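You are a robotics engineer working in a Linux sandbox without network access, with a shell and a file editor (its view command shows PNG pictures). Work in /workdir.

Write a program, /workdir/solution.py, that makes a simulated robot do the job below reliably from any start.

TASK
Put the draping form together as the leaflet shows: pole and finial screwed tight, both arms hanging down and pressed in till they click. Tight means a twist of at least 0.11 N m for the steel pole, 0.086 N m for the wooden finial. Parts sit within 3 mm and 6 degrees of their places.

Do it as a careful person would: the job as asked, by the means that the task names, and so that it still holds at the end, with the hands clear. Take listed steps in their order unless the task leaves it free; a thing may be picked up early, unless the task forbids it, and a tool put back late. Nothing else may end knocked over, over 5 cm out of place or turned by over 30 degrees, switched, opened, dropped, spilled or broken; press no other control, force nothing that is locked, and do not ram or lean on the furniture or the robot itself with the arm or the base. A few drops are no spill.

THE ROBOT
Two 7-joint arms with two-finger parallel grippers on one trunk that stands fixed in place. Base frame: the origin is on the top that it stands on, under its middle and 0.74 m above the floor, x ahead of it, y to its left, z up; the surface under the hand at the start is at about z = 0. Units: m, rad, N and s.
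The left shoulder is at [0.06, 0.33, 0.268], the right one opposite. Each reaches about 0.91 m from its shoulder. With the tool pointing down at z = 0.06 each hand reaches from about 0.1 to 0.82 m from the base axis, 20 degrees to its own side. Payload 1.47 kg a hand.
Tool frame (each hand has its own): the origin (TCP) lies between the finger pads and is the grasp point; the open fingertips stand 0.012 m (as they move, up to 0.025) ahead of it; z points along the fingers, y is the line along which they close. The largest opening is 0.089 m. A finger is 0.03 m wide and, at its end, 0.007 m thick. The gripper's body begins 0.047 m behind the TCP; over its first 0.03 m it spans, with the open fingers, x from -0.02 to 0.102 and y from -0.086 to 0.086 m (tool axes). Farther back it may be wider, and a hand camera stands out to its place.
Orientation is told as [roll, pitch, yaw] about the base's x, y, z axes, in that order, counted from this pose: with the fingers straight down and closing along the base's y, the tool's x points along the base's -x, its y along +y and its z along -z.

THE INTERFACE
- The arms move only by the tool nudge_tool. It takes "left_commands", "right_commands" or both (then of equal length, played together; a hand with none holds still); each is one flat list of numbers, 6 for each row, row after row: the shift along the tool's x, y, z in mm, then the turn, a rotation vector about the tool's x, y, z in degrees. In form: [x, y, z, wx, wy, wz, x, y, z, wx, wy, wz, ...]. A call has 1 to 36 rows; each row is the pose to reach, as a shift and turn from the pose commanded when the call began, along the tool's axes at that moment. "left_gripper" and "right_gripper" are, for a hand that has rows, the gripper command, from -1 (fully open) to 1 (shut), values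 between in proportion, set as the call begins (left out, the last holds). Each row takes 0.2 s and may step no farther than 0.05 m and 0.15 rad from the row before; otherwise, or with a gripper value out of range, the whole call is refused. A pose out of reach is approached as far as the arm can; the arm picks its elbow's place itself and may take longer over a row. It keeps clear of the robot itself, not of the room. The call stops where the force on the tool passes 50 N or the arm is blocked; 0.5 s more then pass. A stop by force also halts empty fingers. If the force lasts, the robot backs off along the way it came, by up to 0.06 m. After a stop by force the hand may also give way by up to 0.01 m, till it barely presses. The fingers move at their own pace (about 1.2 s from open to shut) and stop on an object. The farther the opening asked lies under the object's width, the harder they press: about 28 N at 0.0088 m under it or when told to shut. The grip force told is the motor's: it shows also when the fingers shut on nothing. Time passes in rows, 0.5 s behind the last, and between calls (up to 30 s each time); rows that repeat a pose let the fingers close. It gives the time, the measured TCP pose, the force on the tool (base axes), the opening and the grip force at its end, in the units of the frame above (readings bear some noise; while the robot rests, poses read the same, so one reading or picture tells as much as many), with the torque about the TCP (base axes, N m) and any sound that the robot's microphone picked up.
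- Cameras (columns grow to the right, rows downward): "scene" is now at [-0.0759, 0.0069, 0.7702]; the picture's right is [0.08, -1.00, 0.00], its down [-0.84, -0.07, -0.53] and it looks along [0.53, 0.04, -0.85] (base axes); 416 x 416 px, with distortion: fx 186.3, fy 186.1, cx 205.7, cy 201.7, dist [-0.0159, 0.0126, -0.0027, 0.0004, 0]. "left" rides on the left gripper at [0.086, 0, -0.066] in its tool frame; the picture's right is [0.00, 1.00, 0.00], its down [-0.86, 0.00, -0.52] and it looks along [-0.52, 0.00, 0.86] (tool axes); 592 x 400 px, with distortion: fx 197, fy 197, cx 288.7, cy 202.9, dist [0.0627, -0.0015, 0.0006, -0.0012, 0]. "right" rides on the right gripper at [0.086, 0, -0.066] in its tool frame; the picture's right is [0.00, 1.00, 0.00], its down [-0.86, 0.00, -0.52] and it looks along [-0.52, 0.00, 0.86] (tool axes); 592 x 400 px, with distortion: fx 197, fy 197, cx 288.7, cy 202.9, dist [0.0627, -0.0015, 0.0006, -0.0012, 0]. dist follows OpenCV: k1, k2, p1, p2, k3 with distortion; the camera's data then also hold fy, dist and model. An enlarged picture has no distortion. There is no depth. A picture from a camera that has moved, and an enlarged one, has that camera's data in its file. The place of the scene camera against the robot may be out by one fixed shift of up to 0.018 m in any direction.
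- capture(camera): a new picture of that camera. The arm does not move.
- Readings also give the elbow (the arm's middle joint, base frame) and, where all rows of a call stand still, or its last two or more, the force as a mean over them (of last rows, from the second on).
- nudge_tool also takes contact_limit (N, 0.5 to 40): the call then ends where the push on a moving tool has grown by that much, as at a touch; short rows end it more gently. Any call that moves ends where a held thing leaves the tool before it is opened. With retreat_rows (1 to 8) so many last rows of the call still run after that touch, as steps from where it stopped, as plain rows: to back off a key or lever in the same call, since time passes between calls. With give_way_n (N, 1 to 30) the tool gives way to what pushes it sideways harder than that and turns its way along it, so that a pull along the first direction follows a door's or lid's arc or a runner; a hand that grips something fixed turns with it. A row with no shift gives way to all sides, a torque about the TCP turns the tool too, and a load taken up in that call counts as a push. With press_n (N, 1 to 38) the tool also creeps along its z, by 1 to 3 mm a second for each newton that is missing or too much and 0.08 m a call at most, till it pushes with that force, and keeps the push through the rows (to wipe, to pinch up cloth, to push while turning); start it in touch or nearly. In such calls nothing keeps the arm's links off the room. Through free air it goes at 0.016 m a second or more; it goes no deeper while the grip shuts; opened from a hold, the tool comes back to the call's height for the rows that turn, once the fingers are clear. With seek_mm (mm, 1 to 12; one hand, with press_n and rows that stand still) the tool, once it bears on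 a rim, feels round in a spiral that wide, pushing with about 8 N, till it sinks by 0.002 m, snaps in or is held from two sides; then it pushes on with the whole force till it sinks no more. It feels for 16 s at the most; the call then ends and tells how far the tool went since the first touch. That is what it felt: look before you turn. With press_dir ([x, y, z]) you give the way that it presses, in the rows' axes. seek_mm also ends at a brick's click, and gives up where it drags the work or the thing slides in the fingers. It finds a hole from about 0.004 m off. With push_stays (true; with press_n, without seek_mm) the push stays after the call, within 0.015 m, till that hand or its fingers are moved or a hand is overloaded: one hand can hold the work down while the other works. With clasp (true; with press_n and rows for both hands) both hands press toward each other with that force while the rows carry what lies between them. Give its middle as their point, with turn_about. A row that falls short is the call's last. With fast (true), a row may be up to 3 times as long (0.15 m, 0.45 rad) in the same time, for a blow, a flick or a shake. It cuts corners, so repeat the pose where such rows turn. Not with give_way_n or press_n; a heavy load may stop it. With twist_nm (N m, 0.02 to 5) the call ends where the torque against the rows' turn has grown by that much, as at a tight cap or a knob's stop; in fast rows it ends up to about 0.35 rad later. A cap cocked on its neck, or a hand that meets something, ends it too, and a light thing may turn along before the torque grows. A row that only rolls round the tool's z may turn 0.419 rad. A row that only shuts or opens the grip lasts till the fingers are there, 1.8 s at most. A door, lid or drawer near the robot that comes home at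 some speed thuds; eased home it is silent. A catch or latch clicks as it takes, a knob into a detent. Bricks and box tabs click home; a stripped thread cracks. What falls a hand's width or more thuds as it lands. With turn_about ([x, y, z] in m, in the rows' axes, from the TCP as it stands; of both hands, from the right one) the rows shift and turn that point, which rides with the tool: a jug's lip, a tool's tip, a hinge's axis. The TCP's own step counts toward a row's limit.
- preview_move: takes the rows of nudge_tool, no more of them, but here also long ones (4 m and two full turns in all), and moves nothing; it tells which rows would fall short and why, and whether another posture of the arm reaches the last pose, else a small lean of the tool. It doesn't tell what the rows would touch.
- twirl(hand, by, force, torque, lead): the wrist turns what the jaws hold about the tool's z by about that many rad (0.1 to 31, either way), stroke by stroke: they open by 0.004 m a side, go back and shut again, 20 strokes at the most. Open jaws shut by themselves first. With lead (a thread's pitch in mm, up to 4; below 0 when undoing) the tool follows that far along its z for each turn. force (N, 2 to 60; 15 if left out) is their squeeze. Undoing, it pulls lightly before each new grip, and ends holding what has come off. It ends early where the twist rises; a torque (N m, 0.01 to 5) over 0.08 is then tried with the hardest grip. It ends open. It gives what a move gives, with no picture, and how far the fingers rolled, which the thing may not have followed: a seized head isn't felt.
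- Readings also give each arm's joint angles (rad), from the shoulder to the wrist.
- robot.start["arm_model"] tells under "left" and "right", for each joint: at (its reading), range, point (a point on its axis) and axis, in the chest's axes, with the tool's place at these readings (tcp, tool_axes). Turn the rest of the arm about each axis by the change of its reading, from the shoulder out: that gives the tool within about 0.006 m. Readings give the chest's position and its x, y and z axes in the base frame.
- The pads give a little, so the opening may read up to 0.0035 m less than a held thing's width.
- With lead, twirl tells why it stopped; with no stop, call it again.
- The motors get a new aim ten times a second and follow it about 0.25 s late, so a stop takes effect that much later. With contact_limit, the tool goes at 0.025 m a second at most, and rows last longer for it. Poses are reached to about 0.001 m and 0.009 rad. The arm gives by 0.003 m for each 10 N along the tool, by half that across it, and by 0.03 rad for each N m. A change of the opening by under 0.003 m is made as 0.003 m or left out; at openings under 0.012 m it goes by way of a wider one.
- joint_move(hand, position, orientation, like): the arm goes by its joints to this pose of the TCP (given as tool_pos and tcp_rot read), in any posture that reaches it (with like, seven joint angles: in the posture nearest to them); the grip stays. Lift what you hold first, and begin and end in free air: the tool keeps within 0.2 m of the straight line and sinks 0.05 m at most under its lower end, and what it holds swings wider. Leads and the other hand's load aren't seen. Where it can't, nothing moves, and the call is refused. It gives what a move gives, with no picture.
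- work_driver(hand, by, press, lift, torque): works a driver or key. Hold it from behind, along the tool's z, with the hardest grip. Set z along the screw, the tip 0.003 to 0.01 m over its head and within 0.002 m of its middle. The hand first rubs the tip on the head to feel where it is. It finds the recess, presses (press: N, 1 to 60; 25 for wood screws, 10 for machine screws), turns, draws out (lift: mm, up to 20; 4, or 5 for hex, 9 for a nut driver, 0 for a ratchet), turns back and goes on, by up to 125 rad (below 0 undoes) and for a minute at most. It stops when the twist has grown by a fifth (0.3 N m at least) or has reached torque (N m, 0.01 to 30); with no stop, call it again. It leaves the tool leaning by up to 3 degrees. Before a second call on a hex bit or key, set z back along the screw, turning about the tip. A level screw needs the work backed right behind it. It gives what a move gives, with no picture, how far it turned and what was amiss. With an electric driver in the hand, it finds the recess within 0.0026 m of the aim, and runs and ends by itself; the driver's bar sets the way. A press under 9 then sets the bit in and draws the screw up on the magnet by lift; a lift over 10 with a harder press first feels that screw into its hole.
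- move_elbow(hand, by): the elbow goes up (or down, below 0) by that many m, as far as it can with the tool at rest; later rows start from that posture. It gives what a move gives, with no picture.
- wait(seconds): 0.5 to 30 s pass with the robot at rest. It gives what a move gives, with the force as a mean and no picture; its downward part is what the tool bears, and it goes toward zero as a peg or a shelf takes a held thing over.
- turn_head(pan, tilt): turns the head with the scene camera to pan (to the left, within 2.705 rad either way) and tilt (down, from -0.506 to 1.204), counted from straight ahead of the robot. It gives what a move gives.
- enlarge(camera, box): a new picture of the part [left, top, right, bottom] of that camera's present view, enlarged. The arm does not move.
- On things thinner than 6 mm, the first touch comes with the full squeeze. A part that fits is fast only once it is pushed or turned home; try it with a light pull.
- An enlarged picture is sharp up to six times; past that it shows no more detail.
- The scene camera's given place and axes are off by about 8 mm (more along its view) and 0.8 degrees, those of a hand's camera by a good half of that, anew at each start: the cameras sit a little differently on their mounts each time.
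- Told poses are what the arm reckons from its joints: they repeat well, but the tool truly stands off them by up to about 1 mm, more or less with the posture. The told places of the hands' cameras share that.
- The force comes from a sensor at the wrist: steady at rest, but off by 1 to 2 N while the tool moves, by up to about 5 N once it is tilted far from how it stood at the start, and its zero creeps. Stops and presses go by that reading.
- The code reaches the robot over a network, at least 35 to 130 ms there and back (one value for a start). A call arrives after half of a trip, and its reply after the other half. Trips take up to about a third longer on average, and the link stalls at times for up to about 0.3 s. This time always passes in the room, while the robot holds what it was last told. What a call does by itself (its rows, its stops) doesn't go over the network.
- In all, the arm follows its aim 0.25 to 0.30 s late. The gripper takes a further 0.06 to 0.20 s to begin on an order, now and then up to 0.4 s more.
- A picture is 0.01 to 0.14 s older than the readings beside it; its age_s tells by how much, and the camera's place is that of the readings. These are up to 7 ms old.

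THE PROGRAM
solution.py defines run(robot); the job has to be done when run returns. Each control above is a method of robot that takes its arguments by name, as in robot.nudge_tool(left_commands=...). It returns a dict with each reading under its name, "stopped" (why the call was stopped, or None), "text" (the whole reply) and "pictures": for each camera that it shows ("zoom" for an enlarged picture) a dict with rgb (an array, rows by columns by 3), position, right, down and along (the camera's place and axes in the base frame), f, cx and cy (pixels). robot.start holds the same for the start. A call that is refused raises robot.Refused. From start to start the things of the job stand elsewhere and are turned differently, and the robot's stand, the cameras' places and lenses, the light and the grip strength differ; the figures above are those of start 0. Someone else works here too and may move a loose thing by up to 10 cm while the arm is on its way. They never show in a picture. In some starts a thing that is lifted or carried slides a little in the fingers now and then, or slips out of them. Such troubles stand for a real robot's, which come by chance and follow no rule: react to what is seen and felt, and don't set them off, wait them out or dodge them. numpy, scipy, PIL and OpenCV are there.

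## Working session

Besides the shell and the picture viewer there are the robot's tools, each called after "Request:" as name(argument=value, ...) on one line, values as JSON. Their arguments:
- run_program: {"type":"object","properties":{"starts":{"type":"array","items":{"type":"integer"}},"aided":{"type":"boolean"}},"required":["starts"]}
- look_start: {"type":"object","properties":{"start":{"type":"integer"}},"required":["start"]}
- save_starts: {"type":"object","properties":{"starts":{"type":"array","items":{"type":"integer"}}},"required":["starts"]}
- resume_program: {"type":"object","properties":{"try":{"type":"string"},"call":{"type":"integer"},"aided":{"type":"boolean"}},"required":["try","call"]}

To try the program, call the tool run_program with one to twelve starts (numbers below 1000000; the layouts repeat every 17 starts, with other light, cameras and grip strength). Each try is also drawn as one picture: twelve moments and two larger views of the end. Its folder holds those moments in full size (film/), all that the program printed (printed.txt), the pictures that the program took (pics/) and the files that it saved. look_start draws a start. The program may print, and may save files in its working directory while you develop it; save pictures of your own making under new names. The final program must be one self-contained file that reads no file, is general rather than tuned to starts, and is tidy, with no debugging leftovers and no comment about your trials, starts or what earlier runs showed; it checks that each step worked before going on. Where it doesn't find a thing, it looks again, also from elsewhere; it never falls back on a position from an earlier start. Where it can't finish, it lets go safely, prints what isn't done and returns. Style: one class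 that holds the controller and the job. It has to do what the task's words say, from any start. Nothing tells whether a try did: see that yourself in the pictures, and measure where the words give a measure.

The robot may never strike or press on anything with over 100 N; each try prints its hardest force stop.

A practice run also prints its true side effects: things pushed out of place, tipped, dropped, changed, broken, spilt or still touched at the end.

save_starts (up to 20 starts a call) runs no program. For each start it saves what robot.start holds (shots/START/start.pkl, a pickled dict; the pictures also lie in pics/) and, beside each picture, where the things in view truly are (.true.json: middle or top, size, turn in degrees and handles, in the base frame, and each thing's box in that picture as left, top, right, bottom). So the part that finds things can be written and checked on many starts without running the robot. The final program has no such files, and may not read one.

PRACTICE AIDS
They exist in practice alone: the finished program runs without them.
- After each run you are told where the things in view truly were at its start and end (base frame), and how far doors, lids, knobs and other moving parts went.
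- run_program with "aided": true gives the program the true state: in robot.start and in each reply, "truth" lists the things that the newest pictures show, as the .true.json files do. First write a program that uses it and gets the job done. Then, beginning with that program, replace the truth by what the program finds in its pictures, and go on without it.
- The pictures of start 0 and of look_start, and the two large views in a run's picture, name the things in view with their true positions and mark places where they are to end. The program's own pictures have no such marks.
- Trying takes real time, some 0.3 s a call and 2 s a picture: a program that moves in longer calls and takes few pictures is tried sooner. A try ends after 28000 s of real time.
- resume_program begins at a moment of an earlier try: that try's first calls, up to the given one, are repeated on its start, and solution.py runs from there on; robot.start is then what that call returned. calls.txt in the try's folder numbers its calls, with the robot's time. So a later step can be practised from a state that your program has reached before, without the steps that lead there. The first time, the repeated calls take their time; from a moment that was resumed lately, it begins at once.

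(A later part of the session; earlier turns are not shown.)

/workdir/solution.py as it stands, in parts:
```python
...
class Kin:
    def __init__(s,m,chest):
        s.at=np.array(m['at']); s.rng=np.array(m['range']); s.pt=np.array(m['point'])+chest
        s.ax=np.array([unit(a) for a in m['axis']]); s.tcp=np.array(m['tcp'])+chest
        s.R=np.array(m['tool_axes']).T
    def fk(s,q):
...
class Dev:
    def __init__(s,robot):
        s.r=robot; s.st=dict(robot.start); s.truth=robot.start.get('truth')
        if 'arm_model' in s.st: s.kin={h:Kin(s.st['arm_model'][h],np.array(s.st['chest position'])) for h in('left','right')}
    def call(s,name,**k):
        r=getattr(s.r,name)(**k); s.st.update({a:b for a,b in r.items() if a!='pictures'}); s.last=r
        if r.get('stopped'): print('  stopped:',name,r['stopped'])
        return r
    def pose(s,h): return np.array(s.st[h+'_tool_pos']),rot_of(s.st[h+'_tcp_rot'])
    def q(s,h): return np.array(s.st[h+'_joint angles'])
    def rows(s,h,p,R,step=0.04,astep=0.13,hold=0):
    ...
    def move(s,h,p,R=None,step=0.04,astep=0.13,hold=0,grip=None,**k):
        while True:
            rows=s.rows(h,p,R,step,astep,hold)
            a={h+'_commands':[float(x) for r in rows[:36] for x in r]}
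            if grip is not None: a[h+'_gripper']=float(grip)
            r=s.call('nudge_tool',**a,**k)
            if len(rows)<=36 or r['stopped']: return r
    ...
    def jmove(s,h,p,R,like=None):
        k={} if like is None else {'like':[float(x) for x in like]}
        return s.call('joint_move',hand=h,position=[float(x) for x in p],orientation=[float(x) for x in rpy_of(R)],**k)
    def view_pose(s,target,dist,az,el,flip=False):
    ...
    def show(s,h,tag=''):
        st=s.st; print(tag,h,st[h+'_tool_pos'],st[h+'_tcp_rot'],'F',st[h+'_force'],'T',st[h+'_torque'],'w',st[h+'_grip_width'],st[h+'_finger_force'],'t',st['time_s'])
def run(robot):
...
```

View /workdir/dev/a.png

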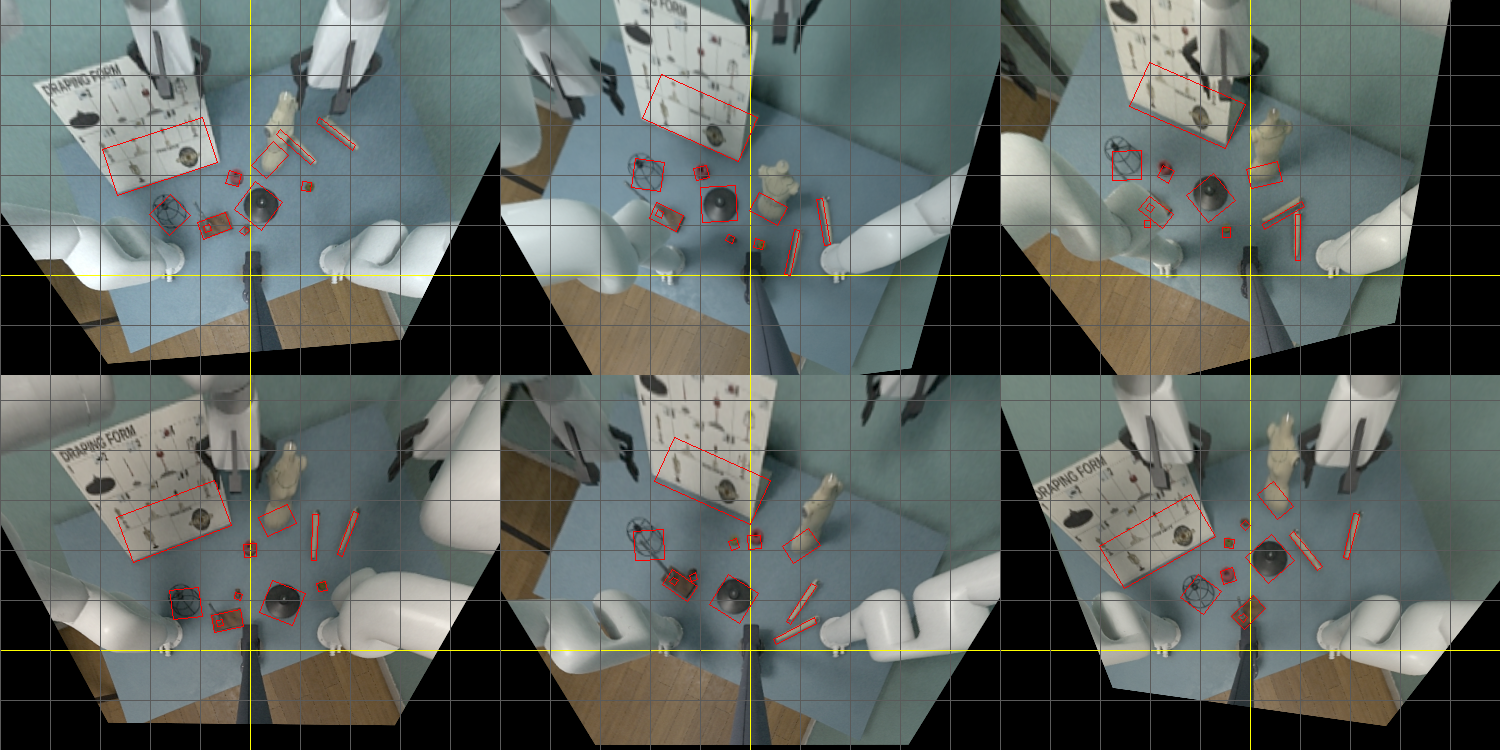

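```bash
mkdir -p /workdir/src; cd /workdir; cat > src/00_head.py <<'E'
"""Puts the draping form together: pole, pincushion, cage, torso, neck plate, finial and both arms."""
from types import SimpleNamespace

import cv2
import numpy as np
from scipy import ndimage
from scipy.spatial.transform import Rotation

HANDS = ('left', 'right')
OTHER = {'left': 'right', 'right': 'left'}
X, Y, Z = np.eye(3)
DEG = np.pi / 180
MM = 1e-3
FULL_OPENING = 0.089


# Poses are 4 x 4 matrices; lengths are in metres and angles in radians.

def unit(vector):
    vector = np.asarray(vector, float)
    return vector / np.maximum(np.linalg.norm(vector, axis=-1, keepdims=True), 1e-12)


def shift(*offset):
    pose = np.eye(4)
    pose[:3, 3] = offset[0] if len(offset) == 1 else offset
    return pose


def turn(rotation_vector):
    pose = np.eye(4)
    pose[:3, :3] = Rotation.from_rotvec(np.array(rotation_vector, float)).as_matrix()
    return pose


def frame(origin, z_axis, y_hint):
    """The pose with this origin and z axis whose y axis lies nearest to the hint."""
    pose = shift(origin)
    pose[:3, 2] = unit(z_axis)
    pose[:3, 0] = unit(np.cross(y_hint, pose[:3, 2]))
    pose[:3, 1] = np.cross(pose[:3, 2], pose[:3, 0])
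    return pose


def inverse(pose):
    return np.linalg.inv(pose)


def place(pose, points):
    return np.asarray(points, float) @ pose[:3, :3].T + pose[:3, 3]


def rotation_vector(pose):
    return Rotation.from_matrix(pose[..., :3, :3]).as_rotvec()


def heading(angle):
    return np.array([np.cos(angle), np.sin(angle), 0.0])


def bearing(vector):
    return float(np.arctan2(vector[1], vector[0]))


def angle_between(first, second):
    return float(np.arccos(np.clip(unit(first) @ unit(second), -1, 1)))


def blend(first, second, share):
    """The pose that share of the straight way from the first pose to the second."""
    step = inverse(first) @ second
    return first @ shift(step[:3, 3] * share) @ turn(rotation_vector(step) * share)


def cylinder(low, high, radius, pose=np.eye(4)):
    """A solid for collision checks: its pose, half sizes and the rounding of its upright edges."""
    return pose @ shift(0, 0, (low + high) / 2), (0, 0, (high - low) / 2), radius


def box(low, high, pose=np.eye(4)):
    low, high = np.array(low, float), np.array(high, float)
    return pose @ shift((low + high) / 2), tuple((high - low) / 2), 0


def fingertip_reach(opening):
    """How far the fingertips stand ahead of the TCP; they swing forward as they close."""
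    return 0.012 + 0.055 * (np.sqrt(1 - ((opening / 2 - 0.009) / 0.055) ** 2) - 0.764)


FINGERS_DOWN = np.diag([-1.0, 1.0, -1.0, 1.0])
HAND_CAMERA = frame((0.086, 0, -0.066), (-0.5183, 0, 0.8552), (-0.8552, 0, -0.5183))

# The right arm as balls (link, x, y, z, radius), stretched upward and counted from its shoulder.
ARM_BALLS = np.array([
    (0, 0, 0, -.24, .064), (0, 0, 0, -.16, .052), (1, 0, 0, -.08, .052), (1, 0, 0, 0, .06), (1, 0, .05, 0, .055),
    (2, 0, .097, 0, .058), (2, 0, .097, .06, .052), (2, 0, .095, .125, .056), (2, 0, .05, .135, .048),
    (2, 0, 0, .15, .052), (3, .005, 0, .22, .05), (3, .0525, 0, .293, .058), (4, .0525, -.075, .293, .056),
    (4, .015, -.08, .345, .05), (4, -.025, -.07, .39, .053), (4, -.025, 0, .41, .052), (5, -.025, 0, .47, .048),
    (5, -.025, -.005, .525, .048), (5, -.025, -.05, .575, .04), (5, -.025, -.06, .6355, .042),
    (6, -.025, 0, .6355, .047), (6, -.065, 0, .655, .05), (6, -.101, 0, .635, .047), (6, -.101, 0, .69, .045)])

# The gripper's body, camera and fittings as balls (x, y, z, radius) in the tool frame.
HAND_BALLS = np.array(
    [(0, y, -.067, .027) for y in (-.028, 0, .028)] + [(0, y, -.098, .033) for y in (-.022, .022)]
    + [(0, y, -.132, .038) for y in (-.014, .014)] + [(0, y, -.165, .04) for y in (-.012, .012)]
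    + [(.091, 0, -.08, .019), (.07, 0, -.096, .011), (.05, 0, -.11, .012)]
    + [(-.044, y, z, .015) for y in (-.008, .008) for z in (-.088, -.107)])

# The post that carries the head.
POST = [cylinder(0, .06, .062, shift(-.02, 0, 0)), box((-.13, -.045, .0), (.045, .045, .17)),
        box((-.13, -.03, .17), (-.02, .03, .72)), box((-.16, -.07, .70), (-.03, .07, .85))]

E
cat > src/20_robot.py <<'E'
    # ---- Talking to the robot ----

    def call(self, control, **arguments):
        reply = getattr(self.robot, control)(**arguments)
        self.now.update({key: value for key, value in reply.items() if key != 'pictures'})
        return reply

    def tool(self, hand):
        rotation = np.eye(4)
        rotation[:3, :3] = Rotation.from_euler('xyz', self.now[hand + '_tcp_rot']).as_matrix()
        return shift(self.now[hand + '_tool_pos']) @ rotation @ FINGERS_DOWN

    def joints(self, hand):
        return np.array(self.now[hand + '_joint angles'], float)

    def opening(self, hand):
        return self.now[hand + '_grip_width']

    def force(self, hand):
        return np.array(self.now[hand + '_force'], float)

    def nudge(self, hand, rows, **options):
        """Plays rows, given as poses in the tool's present frame."""
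        numbers = [np.r_[row[:3, 3] / MM, rotation_vector(row) / DEG] for row in rows]
        return self.call('nudge_tool', **{hand + '_commands': np.ravel(numbers).tolist()}, **options)

    def glide(self, hand, goal, step=0.02, rest=0, **options):
        """Moves the tool straight to a pose; the reply tells whether something stopped it."""
        while True:
            way = inverse(self.tool(hand)) @ goal
            count = int(np.ceil(max(np.linalg.norm(way[:3, 3]) / step,
                                    np.linalg.norm(rotation_vector(way)) / 0.1, 1)))
            shares = np.minimum(np.arange(1, count + rest + 1) / count, 1)
            reply = self.nudge(hand, [blend(np.eye(4), way, share) for share in shares[:36]], **options)
            if count <= 36 or reply['stopped']:
                return reply

    def settle(self, hand, goal):
        """Brings the measured pose of the tool onto a goal close by."""
        for _ in range(4):
            error = inverse(self.tool(hand)) @ goal
            if np.linalg.norm(error[:3, 3]) < 0.25 * MM and np.linalg.norm(rotation_vector(error)) < 0.003:
                break
            self.glide(hand, goal, step=0.01, rest=1)

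    def set_opening(self, hand, width):
        command = float(np.clip(1 - 2 * width / FULL_OPENING, -1, 1))
        return self.nudge(hand, [np.eye(4)], **{hand + '_gripper': command})

    # ---- Kinematics ----

    def read_arm(self, hand):
        """The arm's joints as twists about its stretched posture."""
        model = self.now['arm_model'][hand]
        chest = shift(self.now['chest position'])
        chest[:3, :3] = np.array(self.now['chest axes']).T
        tool = shift(model['tcp'])
        tool[:3, :3] = Rotation.from_matrix(np.array(model['tool_axes']).T).as_matrix()
        undo, points, axes, twists = chest, [], [], []
        for point, axis, angle in zip(model['point'], unit(model['axis']), model['at']):
            points.append(place(undo, point))
            axes.append(undo[:3, :3] @ axis)
            undo = undo @ shift(point) @ turn(-angle * axis) @ inverse(shift(point))
            twist = np.zeros((4, 4))
            twist[:3, :3] = np.cross(np.eye(3), axes[-1])
            twist[:3, 3] = np.cross(points[-1], axes[-1])
            twists.append(twist)
        mirror = np.array([1, 1 if hand == 'right' else -1, 1])
        return SimpleNamespace(points=np.array(points), axes=np.array(axes), twists=np.array(twists),
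                               tool=undo @ tool, limits=np.array(model['range']),
                               balls=points[0] + ARM_BALLS[:, 1:4] * mirror)

    def links(self, hand, postures):
        """For each posture, how each link has moved from the stretched one; the last entry is the tool's pose."""
        arm = self.arms[hand]
        poses = np.empty((len(postures), 9, 4, 4))
        poses[:, 0] = np.eye(4)
        for joint, twist in enumerate(arm.twists):
            angle = postures[:, joint, None, None]
            poses[:, joint + 1] = poses[:, joint] @ (
                np.eye(4) + np.sin(angle) * twist + (1 - np.cos(angle)) * (twist @ twist))
        poses[:, 8] = poses[:, 7] @ arm.tool
        return poses

    def solve(self, hand, goals, postures, rounds):
        """Moves each posture to its goal; gives the postures, which of them arrived and how freely they move."""
        arm = self.arms[hand]
        postures, busy = postures.copy(), np.arange(len(postures))
        freedom = np.zeros(len(postures))
        for _ in range(rounds):
            poses = self.links(hand, postures[busy])
            tool = poses[:, 8]
            error = np.c_[goals[busy, :3, 3] - tool[:, :3, 3],
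                          0.25 * rotation_vector(goals[busy, :3, :3] @ tool[:, :3, :3].transpose(0, 2, 1))]
            axes = np.einsum('njab,jb->nja', poses[:, :7, :3, :3], arm.axes)
            points = np.einsum('njab,jb->nja', poses[:, :7, :3, :3], arm.points) + poses[:, :7, :3, 3]
            jacobian = np.concatenate([np.cross(axes, tool[:, None, :3, 3] - points), 0.25 * axes], axis=2)
            square = jacobian.transpose(0, 2, 1) @ jacobian
            done = np.linalg.norm(error, axis=1) < 3e-4
            if done.any():
                freedom[busy[done]] = np.sqrt(np.maximum(np.linalg.eigvalsh(square[done])[:, 0], 1e-12))
            busy = busy[~done]
            if not len(busy):
                break
            step = (jacobian[~done] @ np.linalg.solve(square[~done] + 4e-4 * np.eye(6), error[~done, :, None]))[..., 0]
            step *= np.minimum(1, 0.5 / np.abs(step).max(axis=1, keepdims=True))
            postures[busy] = np.clip(postures[busy] + step, arm.limits[:, 0] + 0.2, arm.limits[:, 1] - 0.2)
        return postures, freedom > 0, freedom

    def seeds(self, hand, goals, count):
        """Starting postures for each goal: the present one, and others with the elbow up and the wrist at random."""
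        arm = self.arms[hand]
        wrist = goals[:, :3, 3] - 0.25 * goals[:, :3, 2] - arm.points[0]
        seeds = self.random.uniform((-.9, -.8, -.9, .8, -2.8, -1.2, -2.8), (.9, .8, .9, 2.6, 2.8, 2.6, 2.8),
                                    (len(goals), count, 7))
        seeds[:, :, 0] += np.arctan2(wrist[:, 1], wrist[:, 0])[:, None] * arm.axes[0, 2]
        seeds[:, 0] = self.joints(hand)
        return seeds

    # ---- Keeping clear ----

    def hand_balls(self, opening, load=None):
        """Balls round the gripper in the tool frame, and which of them are meant to touch the work."""
        half, tip = opening / 2, fingertip_reach(opening)
        body = [ball for side in (-1, 1) for ball in (
            (0, side * (half + .009), tip - .05, .015), (0, side * (half * .5 + .022), -.046, .016),
            (0, side * (half * .72 + .044), -.05 - half * .3, .012))]
        fingers = [(x, side * (half + y), tip - z, radius) for side in (-1, 1) for x in (-.008, .008)
                   for y, z, radius in ((.004, .007, .007), (.007, .019, .009), (.007, .033, .009))]
        if load is not None:
            name, grip = load
            balls = np.array(self.kind(name).balls, float)
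            fingers += np.c_[place(grip, balls[:, :3]), balls[:, 3]].tolist()
        balls = np.vstack([HAND_BALLS, body, fingers])
        return balls, np.arange(len(balls)) >= len(balls) - len(fingers)

    def arm_balls(self, hand, postures, hand_balls):
        """Centres and radii of all balls of an arm, and the link of each."""
        poses = self.links(hand, postures)
        link = np.r_[ARM_BALLS[:, 0].astype(int), np.full(len(hand_balls), 8)]
        local = np.vstack([self.arms[hand].balls, hand_balls[:, :3]])
        centres = np.einsum('nsab,sb->nsa', poses[:, link, :3, :3], local) + poses[:, link, :3, 3]
        return centres, np.r_[ARM_BALLS[:, 4], hand_balls[:, 3]], link

    def standing_balls(self, hand, posture=None):
        """Centres and radii of an arm's balls, with its load, as it stands now or in the given posture."""
        posture = self.joints(hand) if posture is None else posture
        balls = self.hand_balls(self.opening(hand), self.held[hand])[0]
        centres, radii, _ = self.arm_balls(hand, posture[None], balls)
        return centres[0], radii

    def scenery(self, things=None):
        """All solids as arrays, with the name of the thing that each belongs to."""
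        solids = [('room', solid) for solid in POST + self.walls] + [('table', box((-2, -2, -1), (2, 2, 0)))]
        for name, pose in {**self.things, **(things or {})}.items():
            if pose is not None:
                solids += [(name, (pose @ local, half, rounding)) for local, half, rounding in self.kind(name).solids]
        return SimpleNamespace(names=np.array([name for name, _ in solids]),
                               inward=np.array([inverse(solid[0])[:3] for _, solid in solids], np.float32),
                               halves=np.array([solid[1] for _, solid in solids], np.float32),
                               roundings=np.array([solid[2] for _, solid in solids], np.float32))

    @staticmethod
    def distances(points, scenery):
        """The distance of each point from each solid, below zero inside."""
        flat = np.asarray(points, np.float32).reshape(-1, 3)
        x, y, z = (np.abs(flat @ scenery.inward[:, axis, :3].T + scenery.inward[:, axis, 3]) - scenery.halves[:, axis]
                   for axis in range(3))
        side = np.sqrt(np.maximum(x, 0) ** 2 + np.maximum(y, 0) ** 2) + np.minimum(np.maximum(x, y), 0)
        side -= scenery.roundings
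        outside = np.sqrt(np.maximum(side, 0) ** 2 + np.maximum(z, 0) ** 2)
        return (outside + np.minimum(np.maximum(side, z), 0)).reshape(*np.shape(points)[:-1], -1)

    def situation(self, hand, opening=None, load='as now', touching=(), things=None, other='as now'):
        """What a hand has to keep clear of. Its fingers and load may touch the things named in touching."""
        balls, working = self.hand_balls(self.opening(hand) if opening is None else opening,
                                         self.held[hand] if isinstance(load, str) else load)
        scenery = self.scenery(things)
        return SimpleNamespace(
            hand=hand, balls=balls, working=working, scenery=scenery, close=bool(touching),
            allowed=100 * np.outer(working, np.isin(scenery.names, touching)).astype(np.float32),
            other=self.standing_balls(OTHER[hand]) if isinstance(other, str) else other,
            meeting='hand' in touching)

    def hand_room(self, situation, tools):
        """The room that the gripper alone has to spare at each of these poses."""
        balls = situation.balls
        centres = np.einsum('nab,sb->nsa', tools[:, :3, :3], balls[:, :3]) + tools[:, None, :3, 3]
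        room = (self.distances(centres, situation.scenery) + situation.allowed).min(axis=2)
        if situation.other is not None:
            gaps = self.gaps(centres, situation.other[0]) - situation.other[1]
            room = np.minimum(room, gaps.min(axis=2) + 100 * situation.working * situation.meeting - 0.004)
        return (room - balls[:, 3]).min(axis=1) - (0.002 if situation.close else 0.02)

    @staticmethod
    def gaps(first, second):
        square = (first ** 2).sum(-1)[..., None] + (second ** 2).sum(-1)[..., None, :]
        return np.sqrt(np.maximum(square - 2 * first @ np.swapaxes(second, -1, -2), 0))

    def room(self, situation, postures):
        """The room that the whole arm has to spare in each posture, beyond its safety margins."""
        if len(postures) > 200:
            return np.concatenate([self.room(situation, postures[start:start + 200])
                                   for start in range(0, len(postures), 200)])
        centres, radii, link = self.arm_balls(situation.hand, postures, situation.balls)
        moving = np.flatnonzero((link >= 2) & (link < 8))
        room = self.distances(centres[:, moving], situation.scenery).min(axis=2) - 0.02
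        if situation.other is not None:
            room = np.minimum(room, (self.gaps(centres[:, moving], situation.other[0])
                                     - situation.other[1]).min(axis=2) - 0.025)
        room = (room - radii[moving]).min(axis=1)
        inner = np.flatnonzero(link <= 5)
        apart = (link[:, None] - link[inner] >= 3) & ((link[:, None] > 5) | (link[inner] <= 1) | (link[:, None] == 5))
        margin = np.where((link[:, None] == 8) & (link[inner] == 5), 0.005, 0.02)
        own = self.gaps(centres, centres[:, inner]) - radii[:, None] - radii[inner] - margin
        tools = self.links(situation.hand, postures)[:, 8]
        return np.minimum.reduce([room, own[:, apart].min(axis=1), self.hand_room(situation, tools)])

    # ---- Planning ----

    def rate(self, hand, tracks, situations, start=None, tries=14):
        """Finds the best posture for each track, a row of tool poses with one situation for each.

        Gives the postures at the first pose and their costs, which are infinite where no posture can follow."""
        tracks = np.array(tracks)
        best, costs = np.zeros((len(tracks), 7)), np.full(len(tracks), np.inf)
        rooms = np.min([self.hand_room(situation, tracks[:, index]) for index, situation in enumerate(situations)], 0)
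        owner = np.flatnonzero(rooms > 0)
        if not len(owner):
            return best, costs
        start = self.joints(hand) if start is None else start
        postures = self.seeds(hand, tracks[owner, 0], tries)
        postures[:, 0] = start
        postures, owner = postures.reshape(-1, 7), np.repeat(owner, tries)
        first, worst = None, np.zeros(len(owner))
        limits = self.arms[hand].limits
        for index, situation in enumerate(situations):
            moved, fine, freedom = self.solve(hand, tracks[owner, index], postures, 15 if index else 40)
            if index:
                fine &= np.abs(moved - postures).max(axis=1) < 0.9
            room = np.full(len(owner), -1.0)
            if fine.any():
                room[fine] = self.room(situation, moved[fine])
            slack = np.minimum(moved - limits[:, 0], limits[:, 1] - moved).min(axis=1)
            worst = np.maximum(worst, 2 * np.maximum(1 - room / 0.03, 0) ** 2 + 6 * np.maximum(0.6 - slack, 0)
                               + 60 * np.maximum(0.07 - freedom, 0) + np.maximum(np.abs(moved[:, 2]) - 1, 0))
            keep = (room > 0) & (freedom > 0.02)
            first = (moved if first is None else first)[keep]
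            postures, owner, worst = moved[keep], owner[keep], worst[keep]
            if not len(owner):
                return best, costs
        total = worst + 0.15 * np.abs(first - start) @ (1.5, 1.5, 1.5, 1, 1, 1, 0.5)
        for index in np.argsort(-total):
            best[owner[index]], costs[owner[index]] = first[index], total[index]
        return best, costs

    def find_path(self, situation, start, goal):
        """A free way through joint space, as a short list of postures, or None."""
        weights = np.array([0.7, 0.7, 0.55, 0.55, 0.35, 0.35, 0.15])
        ends = np.minimum(self.room(situation, np.array([start, goal])), 0) - 1e-4
        limits = self.arms[situation.hand].limits + (0.2, -0.2)

        def free_part(first, second):
            count = int(np.linalg.norm((second - first) * weights) / 0.015) + 2
            postures = first + np.linspace(0, 1, count)[1:, None] * (second - first)
            least = sum(end * (np.linalg.norm((postures - posture) * weights, axis=1) < 0.12)
                        for end, posture in zip(ends, (start, goal)))
            blocked = np.flatnonzero(self.room(situation, postures) < least)
            return postures[:max(blocked[0] - 1, 0)] if len(blocked) else postures, not len(blocked)

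        def trace(tree, index):
            return [] if index < 0 else trace(tree, tree[index][1]) + [tree[index][0]]

        def grow(tree, target, longest):
            lengths = np.linalg.norm((np.array([node for node, _ in tree]) - target) * weights, axis=1)
            near = int(lengths.argmin())
            share = min(1, longest / max(lengths[near], 1e-9))
            postures, whole = free_part(tree[near][0], tree[near][0] + share * (target - tree[near][0]))
            if len(postures):
                tree.append((postures[-1], near))
            return len(postures) > 0, whole and share == 1

        if free_part(start, goal)[1]:
            return [start, goal]
        trees = [(start, -1)], [(goal, -1)]
        for attempt in range(900):
            target = start + self.random.uniform() * (goal - start) + self.random.normal(0, 0.5 + attempt / 300, 7)
            tree, opposite = trees[attempt % 2], trees[1 - attempt % 2]
            if grow(tree, np.clip(target, *limits.T), 0.35)[0] and grow(opposite, tree[-1][0], 9)[1]:
                break
        else:
            return None
        path = trace(trees[0], len(trees[0]) - 1) + trace(trees[1], len(trees[1]) - 1)[::-1][1:]
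        for _ in range(2):
            dense = [first + share * (second - first) for first, second in zip(path, path[1:])
                     for share in (0, 1 / 3, 2 / 3)] + [path[-1]]
            path, index = [dense[0]], 0
            while index < len(dense) - 1:
                index = next((far for far in range(len(dense) - 1, index + 1, -1)
                              if free_part(dense[index], dense[far])[1]), index + 1)
                path.append(dense[index])
            path.reverse()
        return path

    def legs(self, hand, first, second):
        """Splits a joint move until the tool stays near the straight line in each piece."""
        points = self.links(hand, first + np.linspace(0, 1, 13)[:, None] * (second - first))[:, 8, :3, 3]
        stray = np.linalg.norm(points - np.linspace(points[0], points[-1], 13), axis=1).max()
        sink = min(points[0, 2], points[-1, 2]) - points[:, 2].min()
        if stray < 0.1 and sink < 0.025 and np.abs(second - first).max() < 1.6:
            return [second]
        middle = (first + second) / 2
        return self.legs(hand, first, middle) + self.legs(hand, middle, second)

    def travel(self, hand, posture, goal=None):
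        """Takes the arm round all obstacles to a posture; tells whether it got there."""
        for _ in range(3):
            path = self.find_path(self.situation(hand), self.joints(hand), posture)
            if path is None:
                return False
            stops = [stop for first, second in zip(path, path[1:]) for stop in self.legs(hand, first, second)]
            for stop in stops:
                pose = goal if goal is not None and stop is stops[-1] else self.links(hand, stop[None])[0, 8]
                try:
                    reply = self.call(
                        'joint_move', hand=hand, position=pose[:3, 3].tolist(), like=stop.tolist(),
                        orientation=Rotation.from_matrix((pose @ FINGERS_DOWN)[:3, :3]).as_euler('xyz').tolist())
                except self.robot.Refused as refusal:
                    self.note('refused', refusal, stop)
                    return False
                if reply['stopped'] or np.abs(self.joints(hand) - stop).max() > 0.25:
                    self.note('strayed', reply['stopped'], stop, self.joints(hand))
                    break
            else:
                return True
        return False

    def go_to_best(self, hand, tracks, situations, penalties=0):
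        """Travels to the first pose of the cheapest track that can be reached and gives its index, or None."""
        postures, costs = self.rate(hand, tracks, situations)
        costs = costs + penalties
        for index in np.argsort(costs)[:5]:
            if np.isfinite(costs[index]) and self.travel(hand, postures[index], tracks[index][0]):
                return index
        return None

E
cat > dev/build.py <<'E'
import sys,glob
parts=[open(f).read() for f in sorted(glob.glob('/workdir/src/*.py'))]
s=''.join(parts)
open('/workdir/dev/job.py','w').write(s)
for f in sys.argv[1:]: s+='\n\n'+open(f).read()
open('/workdir/solution.py','w').write(s)
compile(s,'solution.py','exec')
E
```

```text
(no output)
```

```bash
cd /workdir; cat > src/05_shapes.py <<'E'

def loft(rings, crease=30 * DEG):
    """A skin over closed rings of points: its triangles, and its edges with the normals on either side."""
    rings = np.asarray(rings, float)
    after = np.roll(rings, -1, axis=1)
    normals = unit(np.cross(after[1:] - rings[:-1], rings[1:] - after[:-1]))
    triangles = np.concatenate([np.stack([rings[:-1], after[:-1], after[1:]], 2),
                                np.stack([rings[:-1], after[1:], rings[1:]], 2)]).reshape(-1, 3, 3)
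    edges = np.concatenate([np.stack([rings[1:-1], after[1:-1], normals[:-1], normals[1:]], 2),
                            np.stack([rings[:-1], rings[1:], np.roll(normals, 1, axis=1), normals], 2)]).reshape(-1, 4, 3)
    return SimpleNamespace(triangles=triangles, edges=edges,
                           sharp=(edges[:, 2] * edges[:, 3]).sum(axis=1) < np.cos(crease))


def lathe(profile, pose=np.eye(4), sides=32, crease=30 * DEG):
    """A turned shape from (radius, height) pairs in mm, listed from the bottom outward and up."""
    angles = np.arange(sides) * 2 * np.pi / sides
    return loft([place(pose, np.c_[radius * np.cos(angles), radius * np.sin(angles), np.full(sides, height)] * MM)
                 for radius, height in profile], crease)


def slab(low, high, pose=np.eye(4)):
    """A box between two corners given in mm."""
    corners = np.array([(low[0], low[1]), (high[0], low[1]), (high[0], high[1]), (low[0], high[1])], float)
    middle = np.tile(corners.mean(axis=0), (4, 1))
    return loft([place(pose, np.c_[ring, np.full(4, height)] * MM)
                 for ring, height in ((middle, low[2]), (corners, low[2]), (corners, high[2]), (middle, high[2]))])


def joined(*skins):
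    return SimpleNamespace(**{field: np.concatenate([getattr(skin, field) for skin in skins])
                              for field in ('triangles', 'edges', 'sharp')})

E
cat > src/07_parts.py <<'E'

def part(skins, solids, balls=()):
    return SimpleNamespace(skin=joined(*skins), solids=solids, balls=balls)


LEAN = shift(0, -.0965, 0) @ turn(-X * 27 * DEG)
PARTS = {
    'foot': part([lathe([(0, 0), (69.5, 0), (69.5, 5), (66, 8), (40, 15), (19, 20), (15, 28), (4, 28), (4, 43), (0, 43)])],
                 [cylinder(0, .016, .07), cylinder(0, .043, .02)]),
    'pole': part([lathe([(0, 0), (12, 0), (12, 16), (8, 16), (8, 120), (6, 120), (6, 205), (0, 205)])],
                 [cylinder(0, .016, .0125), cylinder(0, .205, .008)]),
    'ring': part([lathe([(9, 0), (26, 0), (26, 24), (9, 24)])], [cylinder(0, .024, .027)]),
    'cage': part([lathe([(6, 62), (12, 62), (12, 78), (6, 78)])], [cylinder(0, .062, .059), cylinder(0, .079, .013)]),
    'plate': part([lathe([(3, 0), (18, 0), (17, 9), (3, 9)])], [cylinder(0, .009, .0185)]),
    'finial': part([lathe([(3, 0), (10, 0), (13, 25), (0, 41)])], [cylinder(-.02, .02, .022)]),
    'torso': part([lathe([(0, 0), (16, 0), (16, 246), (0, 246)])], [box((-.064, -.045, 0), (.064, .045, .262))]),
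    'arm': part([lathe([(0, 0), (16, 0), (16, 246), (0, 246)])], [box((-.018, -.092, 0), (.018, .092, .04))]),
    'block': part([slab((-60, -35, 0), (60, 35, 16))], [box((-.06, -.035, 0), (.06, .035, .03))]),
    'leaflet': part([slab((-210, 0, 0), (210, 2, 297), LEAN)],
                    [box((-.21, 0, 0), (.21, .02, .297), LEAN), box((-.21, .02, 0), (.21, .097, .22))]),
}

E
cat > src/10_class.py <<'E'

class DrapingFormJob:
    """Sees, plans and moves both arms to put the draping form together."""

    def __init__(self, robot):
        self.robot = robot
        self.now = {key: value for key, value in robot.start.items() if key != 'pictures'}
        self.random = np.random.default_rng(0)
        self.arms = {hand: self.read_arm(hand) for hand in HANDS}
        self.mounts = {camera: np.eye(4) for camera in (*HANDS, 'scene')}
        self.things = {}
        self.held = {hand: None for hand in HANDS}
        self.walls = []

    def note(self, *words):
        pass

    @staticmethod
    def kind(name):
        return PARTS[name.split()[0]]

E
cat > src/30_vision.py <<'E'
    # ---- Pictures ----

    def view_of(self, camera, picture):
        """A picture without distortion, with the camera's pose and the state of both hands."""
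        fx, fy = picture['f'], picture.get('fy', picture['f'])
        lens = np.array([[fx, 0, picture['cx']], [0, fy, picture['cy']], [0, 0, 1]])
        rgb = np.asarray(picture['rgb'])
        if picture.get('dist') is not None:
            rgb = cv2.undistort(rgb, lens, np.array(picture['dist'], float))
        return SimpleNamespace(
            camera=camera, rgb=rgb, lens=lens, told=frame(picture['position'], picture['along'], picture['down']),
            tools={hand: self.tool(hand) for hand in HANDS}, openings={hand: self.opening(hand) for hand in HANDS},
            postures={hand: self.joints(hand) for hand in HANDS})

    def capture(self, camera):
        return self.view_of(camera, self.call('capture', camera=camera)['pictures'][camera])

    def eye(self, view):
        return view.told @ self.mounts[view.camera]

    @staticmethod
    def pixels(lens, points):
        """Where points given in the camera's frame appear."""
        return (points @ lens.T)[..., :2] / np.maximum(points[..., 2:], 1e-4)

    def zoom(self, camera, points, margin=0.008):
        """An enlarged picture that holds these points."""
        start = self.robot.start['pictures'][camera]
        told = (frame(start['position'], start['along'], start['down']) if camera == 'scene'
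                else self.tool(camera) @ HAND_CAMERA)
        seen = place(inverse(told @ self.mounts[camera]), np.reshape(points, (-1, 3)))
        spots = start['f'] * seen[:, :2] / np.maximum(seen[:, 2:], 0.01) + (start['cx'], start['cy'])
        size = np.array(np.shape(start['rgb'])[1::-1])
        span = np.ptp(spots, axis=0) + 2 * margin * start['f'] / max(seen[:, 2].mean(), 0.05)
        half = size * np.clip((span / size).max(), 1 / 6, 0.9) / 2
        middle = np.clip((spots.min(axis=0) + spots.max(axis=0)) / 2, half, size - half)
        corners = np.rint(np.r_[middle - half, middle + half]).astype(int).tolist()
        return self.view_of(camera, self.call('enlarge', camera=camera, box=corners)['pictures']['zoom'])

    # ---- Fitting shapes to pictures ----

    @staticmethod
    def hidden(points, triangles, slack=0.8 * MM):
        """Which points, given in the camera's frame, lie behind one of the triangles."""
        first, second, third = triangles.transpose(1, 0, 2)
        sides = np.stack([np.cross(first, second), np.cross(second, third), np.cross(third, first)])
        volume = (sides[0] * third).sum(axis=1)
        sides, volume = sides[:, volume < -1e-14], volume[volume < -1e-14]
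        ranges = np.linalg.norm(points, axis=1, keepdims=True)
        shares = (points / ranges) @ sides.transpose(0, 2, 1)
        return ((shares.max(axis=0) < 0) & (shares.sum(axis=0) * (ranges - slack) < volume)).any(axis=1)

    def outline(self, view, skin, pose, screens=(), spacing=5):
        """Points along the visible edges of a skin whose pose is given in the camera's frame.

        Gives the edge and the share along it for each point, and the edge's normal in the picture."""
        edges = skin.edges
        sight = place(inverse(pose), np.zeros(3)) - edges[:, :2].mean(axis=1)
        facing = np.einsum('eka,ea->ek', edges[:, 2:], unit(sight))
        ends = place(pose, edges[:, :2])
        chosen = np.flatnonzero(((facing[:, 0] * facing[:, 1] < 0) | (skin.sharp & (facing.min(axis=1) > 0.12)))
                                & (ends[:, :, 2].min(axis=1) > 0.02))
        spots = self.pixels(view.lens, ends[chosen])
        lengths = np.minimum(np.linalg.norm(spots[:, 1] - spots[:, 0], axis=1), 2000)
        marks = np.arange(spacing / 2, lengths.sum(), spacing)
        index = np.searchsorted(np.cumsum(lengths), marks)
        edge, share = chosen[index], 1 - (np.cumsum(lengths)[index] - marks) / lengths[index]
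        normals = unit(spots[index, 1] - spots[index, 0])[:, ::-1] * (1, -1)
        points = ends[edge, 0] + share[:, None] * (ends[edge, 1] - ends[edge, 0])
        at = self.pixels(view.lens, points)
        keep = np.flatnonzero(((at > 4) & (at < np.array(view.rgb.shape[1::-1]) - 5)).all(axis=1))
        keep = keep[~self.hidden(points[keep], np.concatenate([place(pose, skin.triangles), *screens]))]
        return edge[keep], share[keep], normals[keep]

    @staticmethod
    def slopes(view, blur):
        """The picture's colour gradients at one scale."""
        cache = view.__dict__.setdefault('slopes', {})
        if blur not in cache:
            smooth = cv2.GaussianBlur(np.sqrt(view.rgb.astype(np.float32)), (0, 0), blur)
            cache[blur] = [cv2.Sobel(smooth, cv2.CV_32F, 1 - axis, axis, scale=blur / 8) for axis in range(2)]
        return cache[blur]

    def contrast(self, view, spots, normals, blur):
        """How sharply the colour changes along the normals at these places (points by tries by 2)."""
        spots = spots.astype(np.float32)
        across, down = (cv2.remap(slope, spots[..., 0], spots[..., 1], cv2.INTER_LINEAR) for slope in self.slopes(view, blur))
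        return np.linalg.norm(across * normals[:, None, :1] + down * normals[:, None, 1:], axis=2)

    def find_edges(self, view, spots, normals, reach):
        """For each place, the way along its normal to the best edge within reach, and that edge's weight."""
        steps = np.arange(-reach - 1, reach + 1.1, 0.5)
        strength = self.contrast(view, spots[:, None] + steps[:, None] * normals[:, None], normals,
                                 1.0 if reach < 8 else 1.6)
        left, middle, right = strength[:, :-2], strength[:, 1:-1], strength[:, 2:]
        merit = np.sqrt(middle) * ((middle >= left) & (middle > right)) * np.exp(-(steps[1:-1] / reach) ** 2)
        pick = np.arange(len(spots)), merit.argmax(axis=1)
        offset = 0.25 * (right - left)[pick] / np.maximum((2 * middle - left - right)[pick], 1e-6)
        weight = np.clip((middle[pick] - 0.05) / 0.15, 0, 1) * (merit[pick] > 0)
        return steps[1:-1][pick[1]] + np.clip(offset, -0.25, 0.25), weight

    # ---- Looking ----

    @staticmethod
    def lookouts(target, distances, elevations, azimuths, rolls=(0, np.pi)):
        """Tool poses from which the hand's camera faces the target."""
        poses = []
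        for distance in distances:
            for elevation in elevations:
                for azimuth in azimuths:
                    along = heading(azimuth) * np.cos(elevation) - Z * np.sin(elevation)
                    camera = frame(target - distance * along, along, heading(azimuth) * np.sin(elevation) + Z * np.cos(elevation))
                    poses += [camera @ turn(Z * roll) @ inverse(HAND_CAMERA) for roll in rolls]
        return np.array(poses)

    def in_sight(self, hand, tools, target, radius, ignoring=()):
        """From which tool poses nothing stands between the hand's camera and a ball round the target."""
        eyes = (tools @ HAND_CAMERA)[:, :3, 3]
        shares = np.linspace(0.05, 0.97, 20)
        points = eyes[:, None] + shares[:, None] * (target - eyes)[:, None]
        scenery = self.scenery()
        clear = self.distances(points, scenery)[:, :, ~np.isin(scenery.names, ('table', *ignoring))].min(axis=2)
        balls = self.hand_balls(self.opening(OTHER[hand]))[0]
        centres, radii, _ = self.arm_balls(OTHER[hand], self.joints(OTHER[hand])[None], balls)
        clear = np.minimum(clear, (self.gaps(points, centres[0]) - radii).min(axis=2))
        return (clear > radius * shares).all(axis=1)

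E
cat > dev/devbase.py <<'E'
import pickle, time
np.set_printoptions(precision=4, suppress=True, linewidth=160)
NAMES={'cast iron foot':'foot','ring pincushion':'ring','skirt cage':'cage','linen torso':'torso','neck plate':'plate','steel pole':'pole','wooden finial':'finial','padded arm':'arm','draping form leaflet':'leaflet','peg block':'block'}
class Dev(DrapingFormJob):
    def note(self,*w):
        print('[%.0f]'%self.now['time_s'],*[np.round(x,4) if isinstance(x,(np.ndarray,float)) else x for x in w])
    def load_truth(self):
        k=0
        for t in self.now['truth']:
            n=NAMES[t['name']]
            if n=='arm': k+=1; n='arm %d'%k
            z=t['foot_top_z'][0] if n=='pole' else t['centre'][2] if n=='finial' else 0
            self.things[n]=shift(t['centre'][0],t['centre'][1],z)@turn(Z*t['yaw']*DEG)
        L=self.things['leaflet']
        self.walls=[box((-2,.13,0),(2,1,2),L),box((.9,-2,0),(2,2,2),L)]
E
cat > dev/e4.py <<'E'
def run(robot):
    j=Dev(robot); j.load_truth(); log=[]
    def save(tag,v): v.tag=tag; log.append(v)
    for h in HANDS: j.glide(h,shift(0,0,.45-j.tool(h)[2,3])@j.tool(h),step=.04)
    def park(h):
        s=1 if h=='left' else -1
        tr=[[shift(x,s*y,.5)@turn(Z*a)@FINGERS_DOWN] for x,y in((.3,.5),(.25,.55),(.35,.45)) for a in (0,1.5,-1.5,3)]
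        j.note('park',j.go_to_best(h,tr,[j.situation(h)]))
    def look(h,name,tgt,rad,dist,el,azs=np.arange(0,360,20),extra=(),rolls=(0,np.pi)):
        t0=time.time()
        T=j.lookouts(tgt,[dist],[el*DEG],np.array(azs)*DEG,rolls)
        T=T[j.in_sight(h,T,tgt,rad*.5,[name,'block'])]
        i=j.go_to_best(h,T[:,None],[j.situation(h)]) if len(T) else None
        j.note(name,el,i,len(T),round(time.time()-t0,1))
        if i is None: return
        j.nudge(h,[np.eye(4)]*2)
        save(name,j.zoom(h,tgt,rad))
        for t,r in extra: save(name,j.zoom(h,t,r))
    P=lambda n,*v: place(j.things[n],v)
    park('left'); h='right'
    for az in (0,90,180,270): look(h,'foot',P('foot',0,0,.02),.075,.24,65,az+np.array([-20,0,20]),rolls=(0,))
    look(h,'foot',P('foot',0,0,.02),.07,.2,14,extra=[(P('foot',0,0,.03),.02)])
    look(h,'foot',P('foot',0,0,.02),.07,.17,35,extra=[(P('foot',0,0,.03),.02)])
    for n,z,r in (('plate',.005,.02),('finial',0,.025),('ring',.012,.03)):
        for el in (18,45,80): look(h,n,P(n,0,0,z),r,.17 if el>20 else .2,el)
    a=bearing(j.things['finial'][:3,0])/DEG
    for az in (0,90,180,270): look(h,'finial',P('finial',0,0,0),.025,.19,30,a+az+np.array([0,10,-10]))
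    a=bearing(j.things['torso'][:3,0])/DEG
    for az in (0,90,180,270,45): look(h,'torso',P('torso',0,0,.135),.135,.3,8,a+az+np.array([0]),extra=[(P('torso',0,0,.21),.055)])
    for az in (0,180,90): look(h,'torso',P('torso',0,0,.22),.065,.2,45,a+az+np.array([0,15,-15]))
    for n in ('arm 1','arm 2'):
        a=bearing(j.things[n][:3,0])/DEG
        for az,el in ((0,30),(180,30),(0,60),(180,60),(90,45),(270,45),(0,10),(180,10)): look(h,n,P(n,0,0,.015),.075,.22,el,a+az+np.array([0,10,-10]),extra=[(P(n,0,.08,.02),.025)])
    park('right'); h='left'
    for az in (0,90,180,270): look(h,'foot',P('foot',0,0,.02),.075,.24,65,az+np.array([-20,0,20]),rolls=(0,))
    look(h,'foot',P('foot',0,0,.02),.07,.2,30)
    for el in (12,25,50,85): look(h,'cage',P('cage',0,0,.04),.065,.22,el,extra=[(P('cage',0,0,.07),.02)])
    for el in (5,25,50): look(h,'pole',P('pole',0,0,.1),.11,.24,el,extra=[(P('pole',0,0,.2),.02),(P('pole',0,0,.12),.02),(P('block',0,0,.02),.05)])
    for el in (5,50): look(h,'room',np.array([-.03,0,.3]),.4,.4,el,[225,240,210,180,150,130])
    look(h,'leaflet',P('leaflet',0,0,.13),.2,.5,25,bearing(j.things['leaflet'][:3,0])/DEG+np.array([180,170,160,0,10]))
    for h in HANDS:
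        for w in (.089,.05,.025):
            j.set_opening(h,w)
            for s in (-1,1): save('finger',j.zoom(h,place(j.tool(h),(0,s*(w/2+.004),0)),.025))
    pickle.dump((log,j.things),open('log.pkl','wb'))
E
python3 dev/build.py dev/devbase.py dev/e4.py; python3 - <<'E'
import sys,pickle,json,time
sys.path.insert(0,'/workdir')
from solution import *
st=pickle.load(open('/workdir/shots/9/start.pkl','rb')); st['truth']=json.load(open('/workdir/shots/9/pics/000_scene.true.json'))['things']
j=Dev(SimpleNamespace(start=st)); j.load_truth()
for h in HANDS:
    print(j.links(h,j.joints(h)[None])[0,8]-j.tool(h), j.room(j.situation(h),j.joints(h)[None]))
print(j.tool('left')@HAND_CAMERA, st['pictures']['left']['right'],st['pictures']['left']['down'])
T=j.lookouts(place(j.things['foot'],(0,0,.02)),[.2],[.5],np.arange(0,360,20)*DEG)
t=time.time(); q,c=j.rate('right',T[:,None],[j.situation('right')]); print(time.time()-t,c)
for i in np.argsort(c)[:8]:
    t=time.time(); p=j.find_path(j.situation('right'),j.joints('right'),q[i]); print(q[i],p and len(p),time.time()-t)
E
```

```text
Traceback (most recent call last):
  File "<stdin>", line 7, in <module>
  File "/workdir/solution.py", line 405, in room
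    return np.minimum.reduce([room, own[:, apart].min(axis=1), self.hand_room(situation, tools)])
           ~~~~~~~~~~~~~~~~~^^^^^^^^^^^^^^^^^^^^^^^^^^^^^^^^^^^^^^^^^^^^^^^^^^^^^^^^^^^^^^^^^^^^^
ValueError: setting an array element with a sequence. The requested array has an inhomogeneous shape after 1 dimensions. The detected shape was (3,) + inhomogeneous part.
```

```bash
cd /workdir; cat > dev/t1.py <<'E'
import sys,pickle,json,time
sys.path.insert(0,'/workdir')
from solution import *
st=pickle.load(open('/workdir/shots/9/start.pkl','rb')); st['truth']=json.load(open('/workdir/shots/9/pics/000_scene.true.json'))['things']
j=Dev(SimpleNamespace(start=st)); j.load_truth()
s=j.situation('left'); print(s.balls.shape,s.allowed.shape,s.other[0].shape,j.hand_room(s,j.tool('left')[None]).shape)
c,r,l=j.arm_balls('left',j.joints('left')[None],s.balls); print(c.shape)
E
python3 dev/t1.py
```

```text
(34, 4) (34, 22) (58, 3) (1,)
(58, 58, 3)
```

```bash
cd /workdir; python3 - <<'E'
p='src/20_robot.py'; s=open(p).read()
s=s.replace("""        poses = self.links(hand, postures)
        link = np.r_[ARM_BALLS[:, 0].astype(int), np.full(len(hand_balls), 8)]
""","""        link = np.r_[ARM_BALLS[:, 0].astype(int), np.full(len(hand_balls), 8)]
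        poses = self.links(hand, postures)[:, link]
""").replace("poses[:, link, :3, :3], local) + poses[:, link, :3, 3]","poses[..., :3, :3], local) + poses[..., :3, 3]")
open(p,'w').write(s)
E
python3 dev/build.py dev/devbase.py dev/e4.py; cat > dev/t1.py <<'E'
import sys,pickle,json,time
sys.path.insert(0,'/workdir')
from solution import *
st=pickle.load(open('/workdir/shots/9/start.pkl','rb')); st['truth']=json.load(open('/workdir/shots/9/pics/000_scene.true.json'))['things']
j=Dev(SimpleNamespace(start=st)); j.load_truth()
for h in HANDS:
    print(np.abs(j.links(h,j.joints(h)[None])[0,8]-j.tool(h)).max(), j.room(j.situation(h),j.joints(h)[None]))
print(j.tool('left')@HAND_CAMERA, st['pictures']['left']['right'],st['pictures']['left']['down'])
T=j.lookouts(place(j.things['foot'],(0,0,.02)),[.2],[.5],np.arange(0,360,20)*DEG)
t=time.time(); q,c=j.rate('right',T[:,None],[j.situation('right')]); print(time.time()-t,c)
for i in np.argsort(c)[:8]:
    t=time.time(); p=j.find_path(j.situation('right'),j.joints('right'),q[i]); print(q[i],p and len(p),time.time()-t)
E
python3 dev/t1.py
```

```text
0.001306708517319473 [0.0313]
0.0015163437759278297 [0.0269]
[[ 0.      0.8552  0.5183  0.2792]
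 [ 1.     -0.001   0.0017  0.1417]
 [ 0.002   0.5183 -0.8552  0.3781]
 [ 0.      0.      0.      1.    ]] [-0.     1.     0.003] [ 0.856  -0.0016  0.5171]
0.05277514457702637 [2.6068    inf 4.8632    inf 5.4104    inf 4.8601    inf 3.3512    inf 1.0026    inf 0.8169    inf 0.8468    inf    inf    inf    inf    inf    inf    inf
 1.3863    inf    inf    inf    inf    inf    inf    inf 0.6815    inf 0.4828    inf 1.3511    inf]
[ 1.3407 -0.0292 -0.1223  2.5    -0.617   0.9636 -0.7902] 2 0.003358602523803711
[ 1.7565  0.152  -0.6022  2.2994 -0.3833  1.07   -0.702 ] 3 0.04504227638244629
[ 0.8061 -0.1136 -0.5007  2.5904  0.6161  0.8711  0.9035] 3 0.02096843719482422
[ 0.8663  0.0831 -0.5321  2.3661  0.5617  1.0714  0.6623] 3 0.08864855766296387
[ 0.6657  0.2421 -0.647   2.4307 -2.1997 -0.867  -2.4753] 5 0.24713850021362305
[ 1.9525 -0.2777 -0.7285  2.6942 -0.9435  0.9347 -0.8557] 2 0.0032770633697509766
[ 0.251   0.4873  0.5625  1.8399 -0.1892  1.418   0.2102] 4 0.15169334411621094
[ 1.8311 -0.5364 -0.7114  2.8887 -1.2176  0.8891 -1.0604] 2 0.0032944679260253906
```

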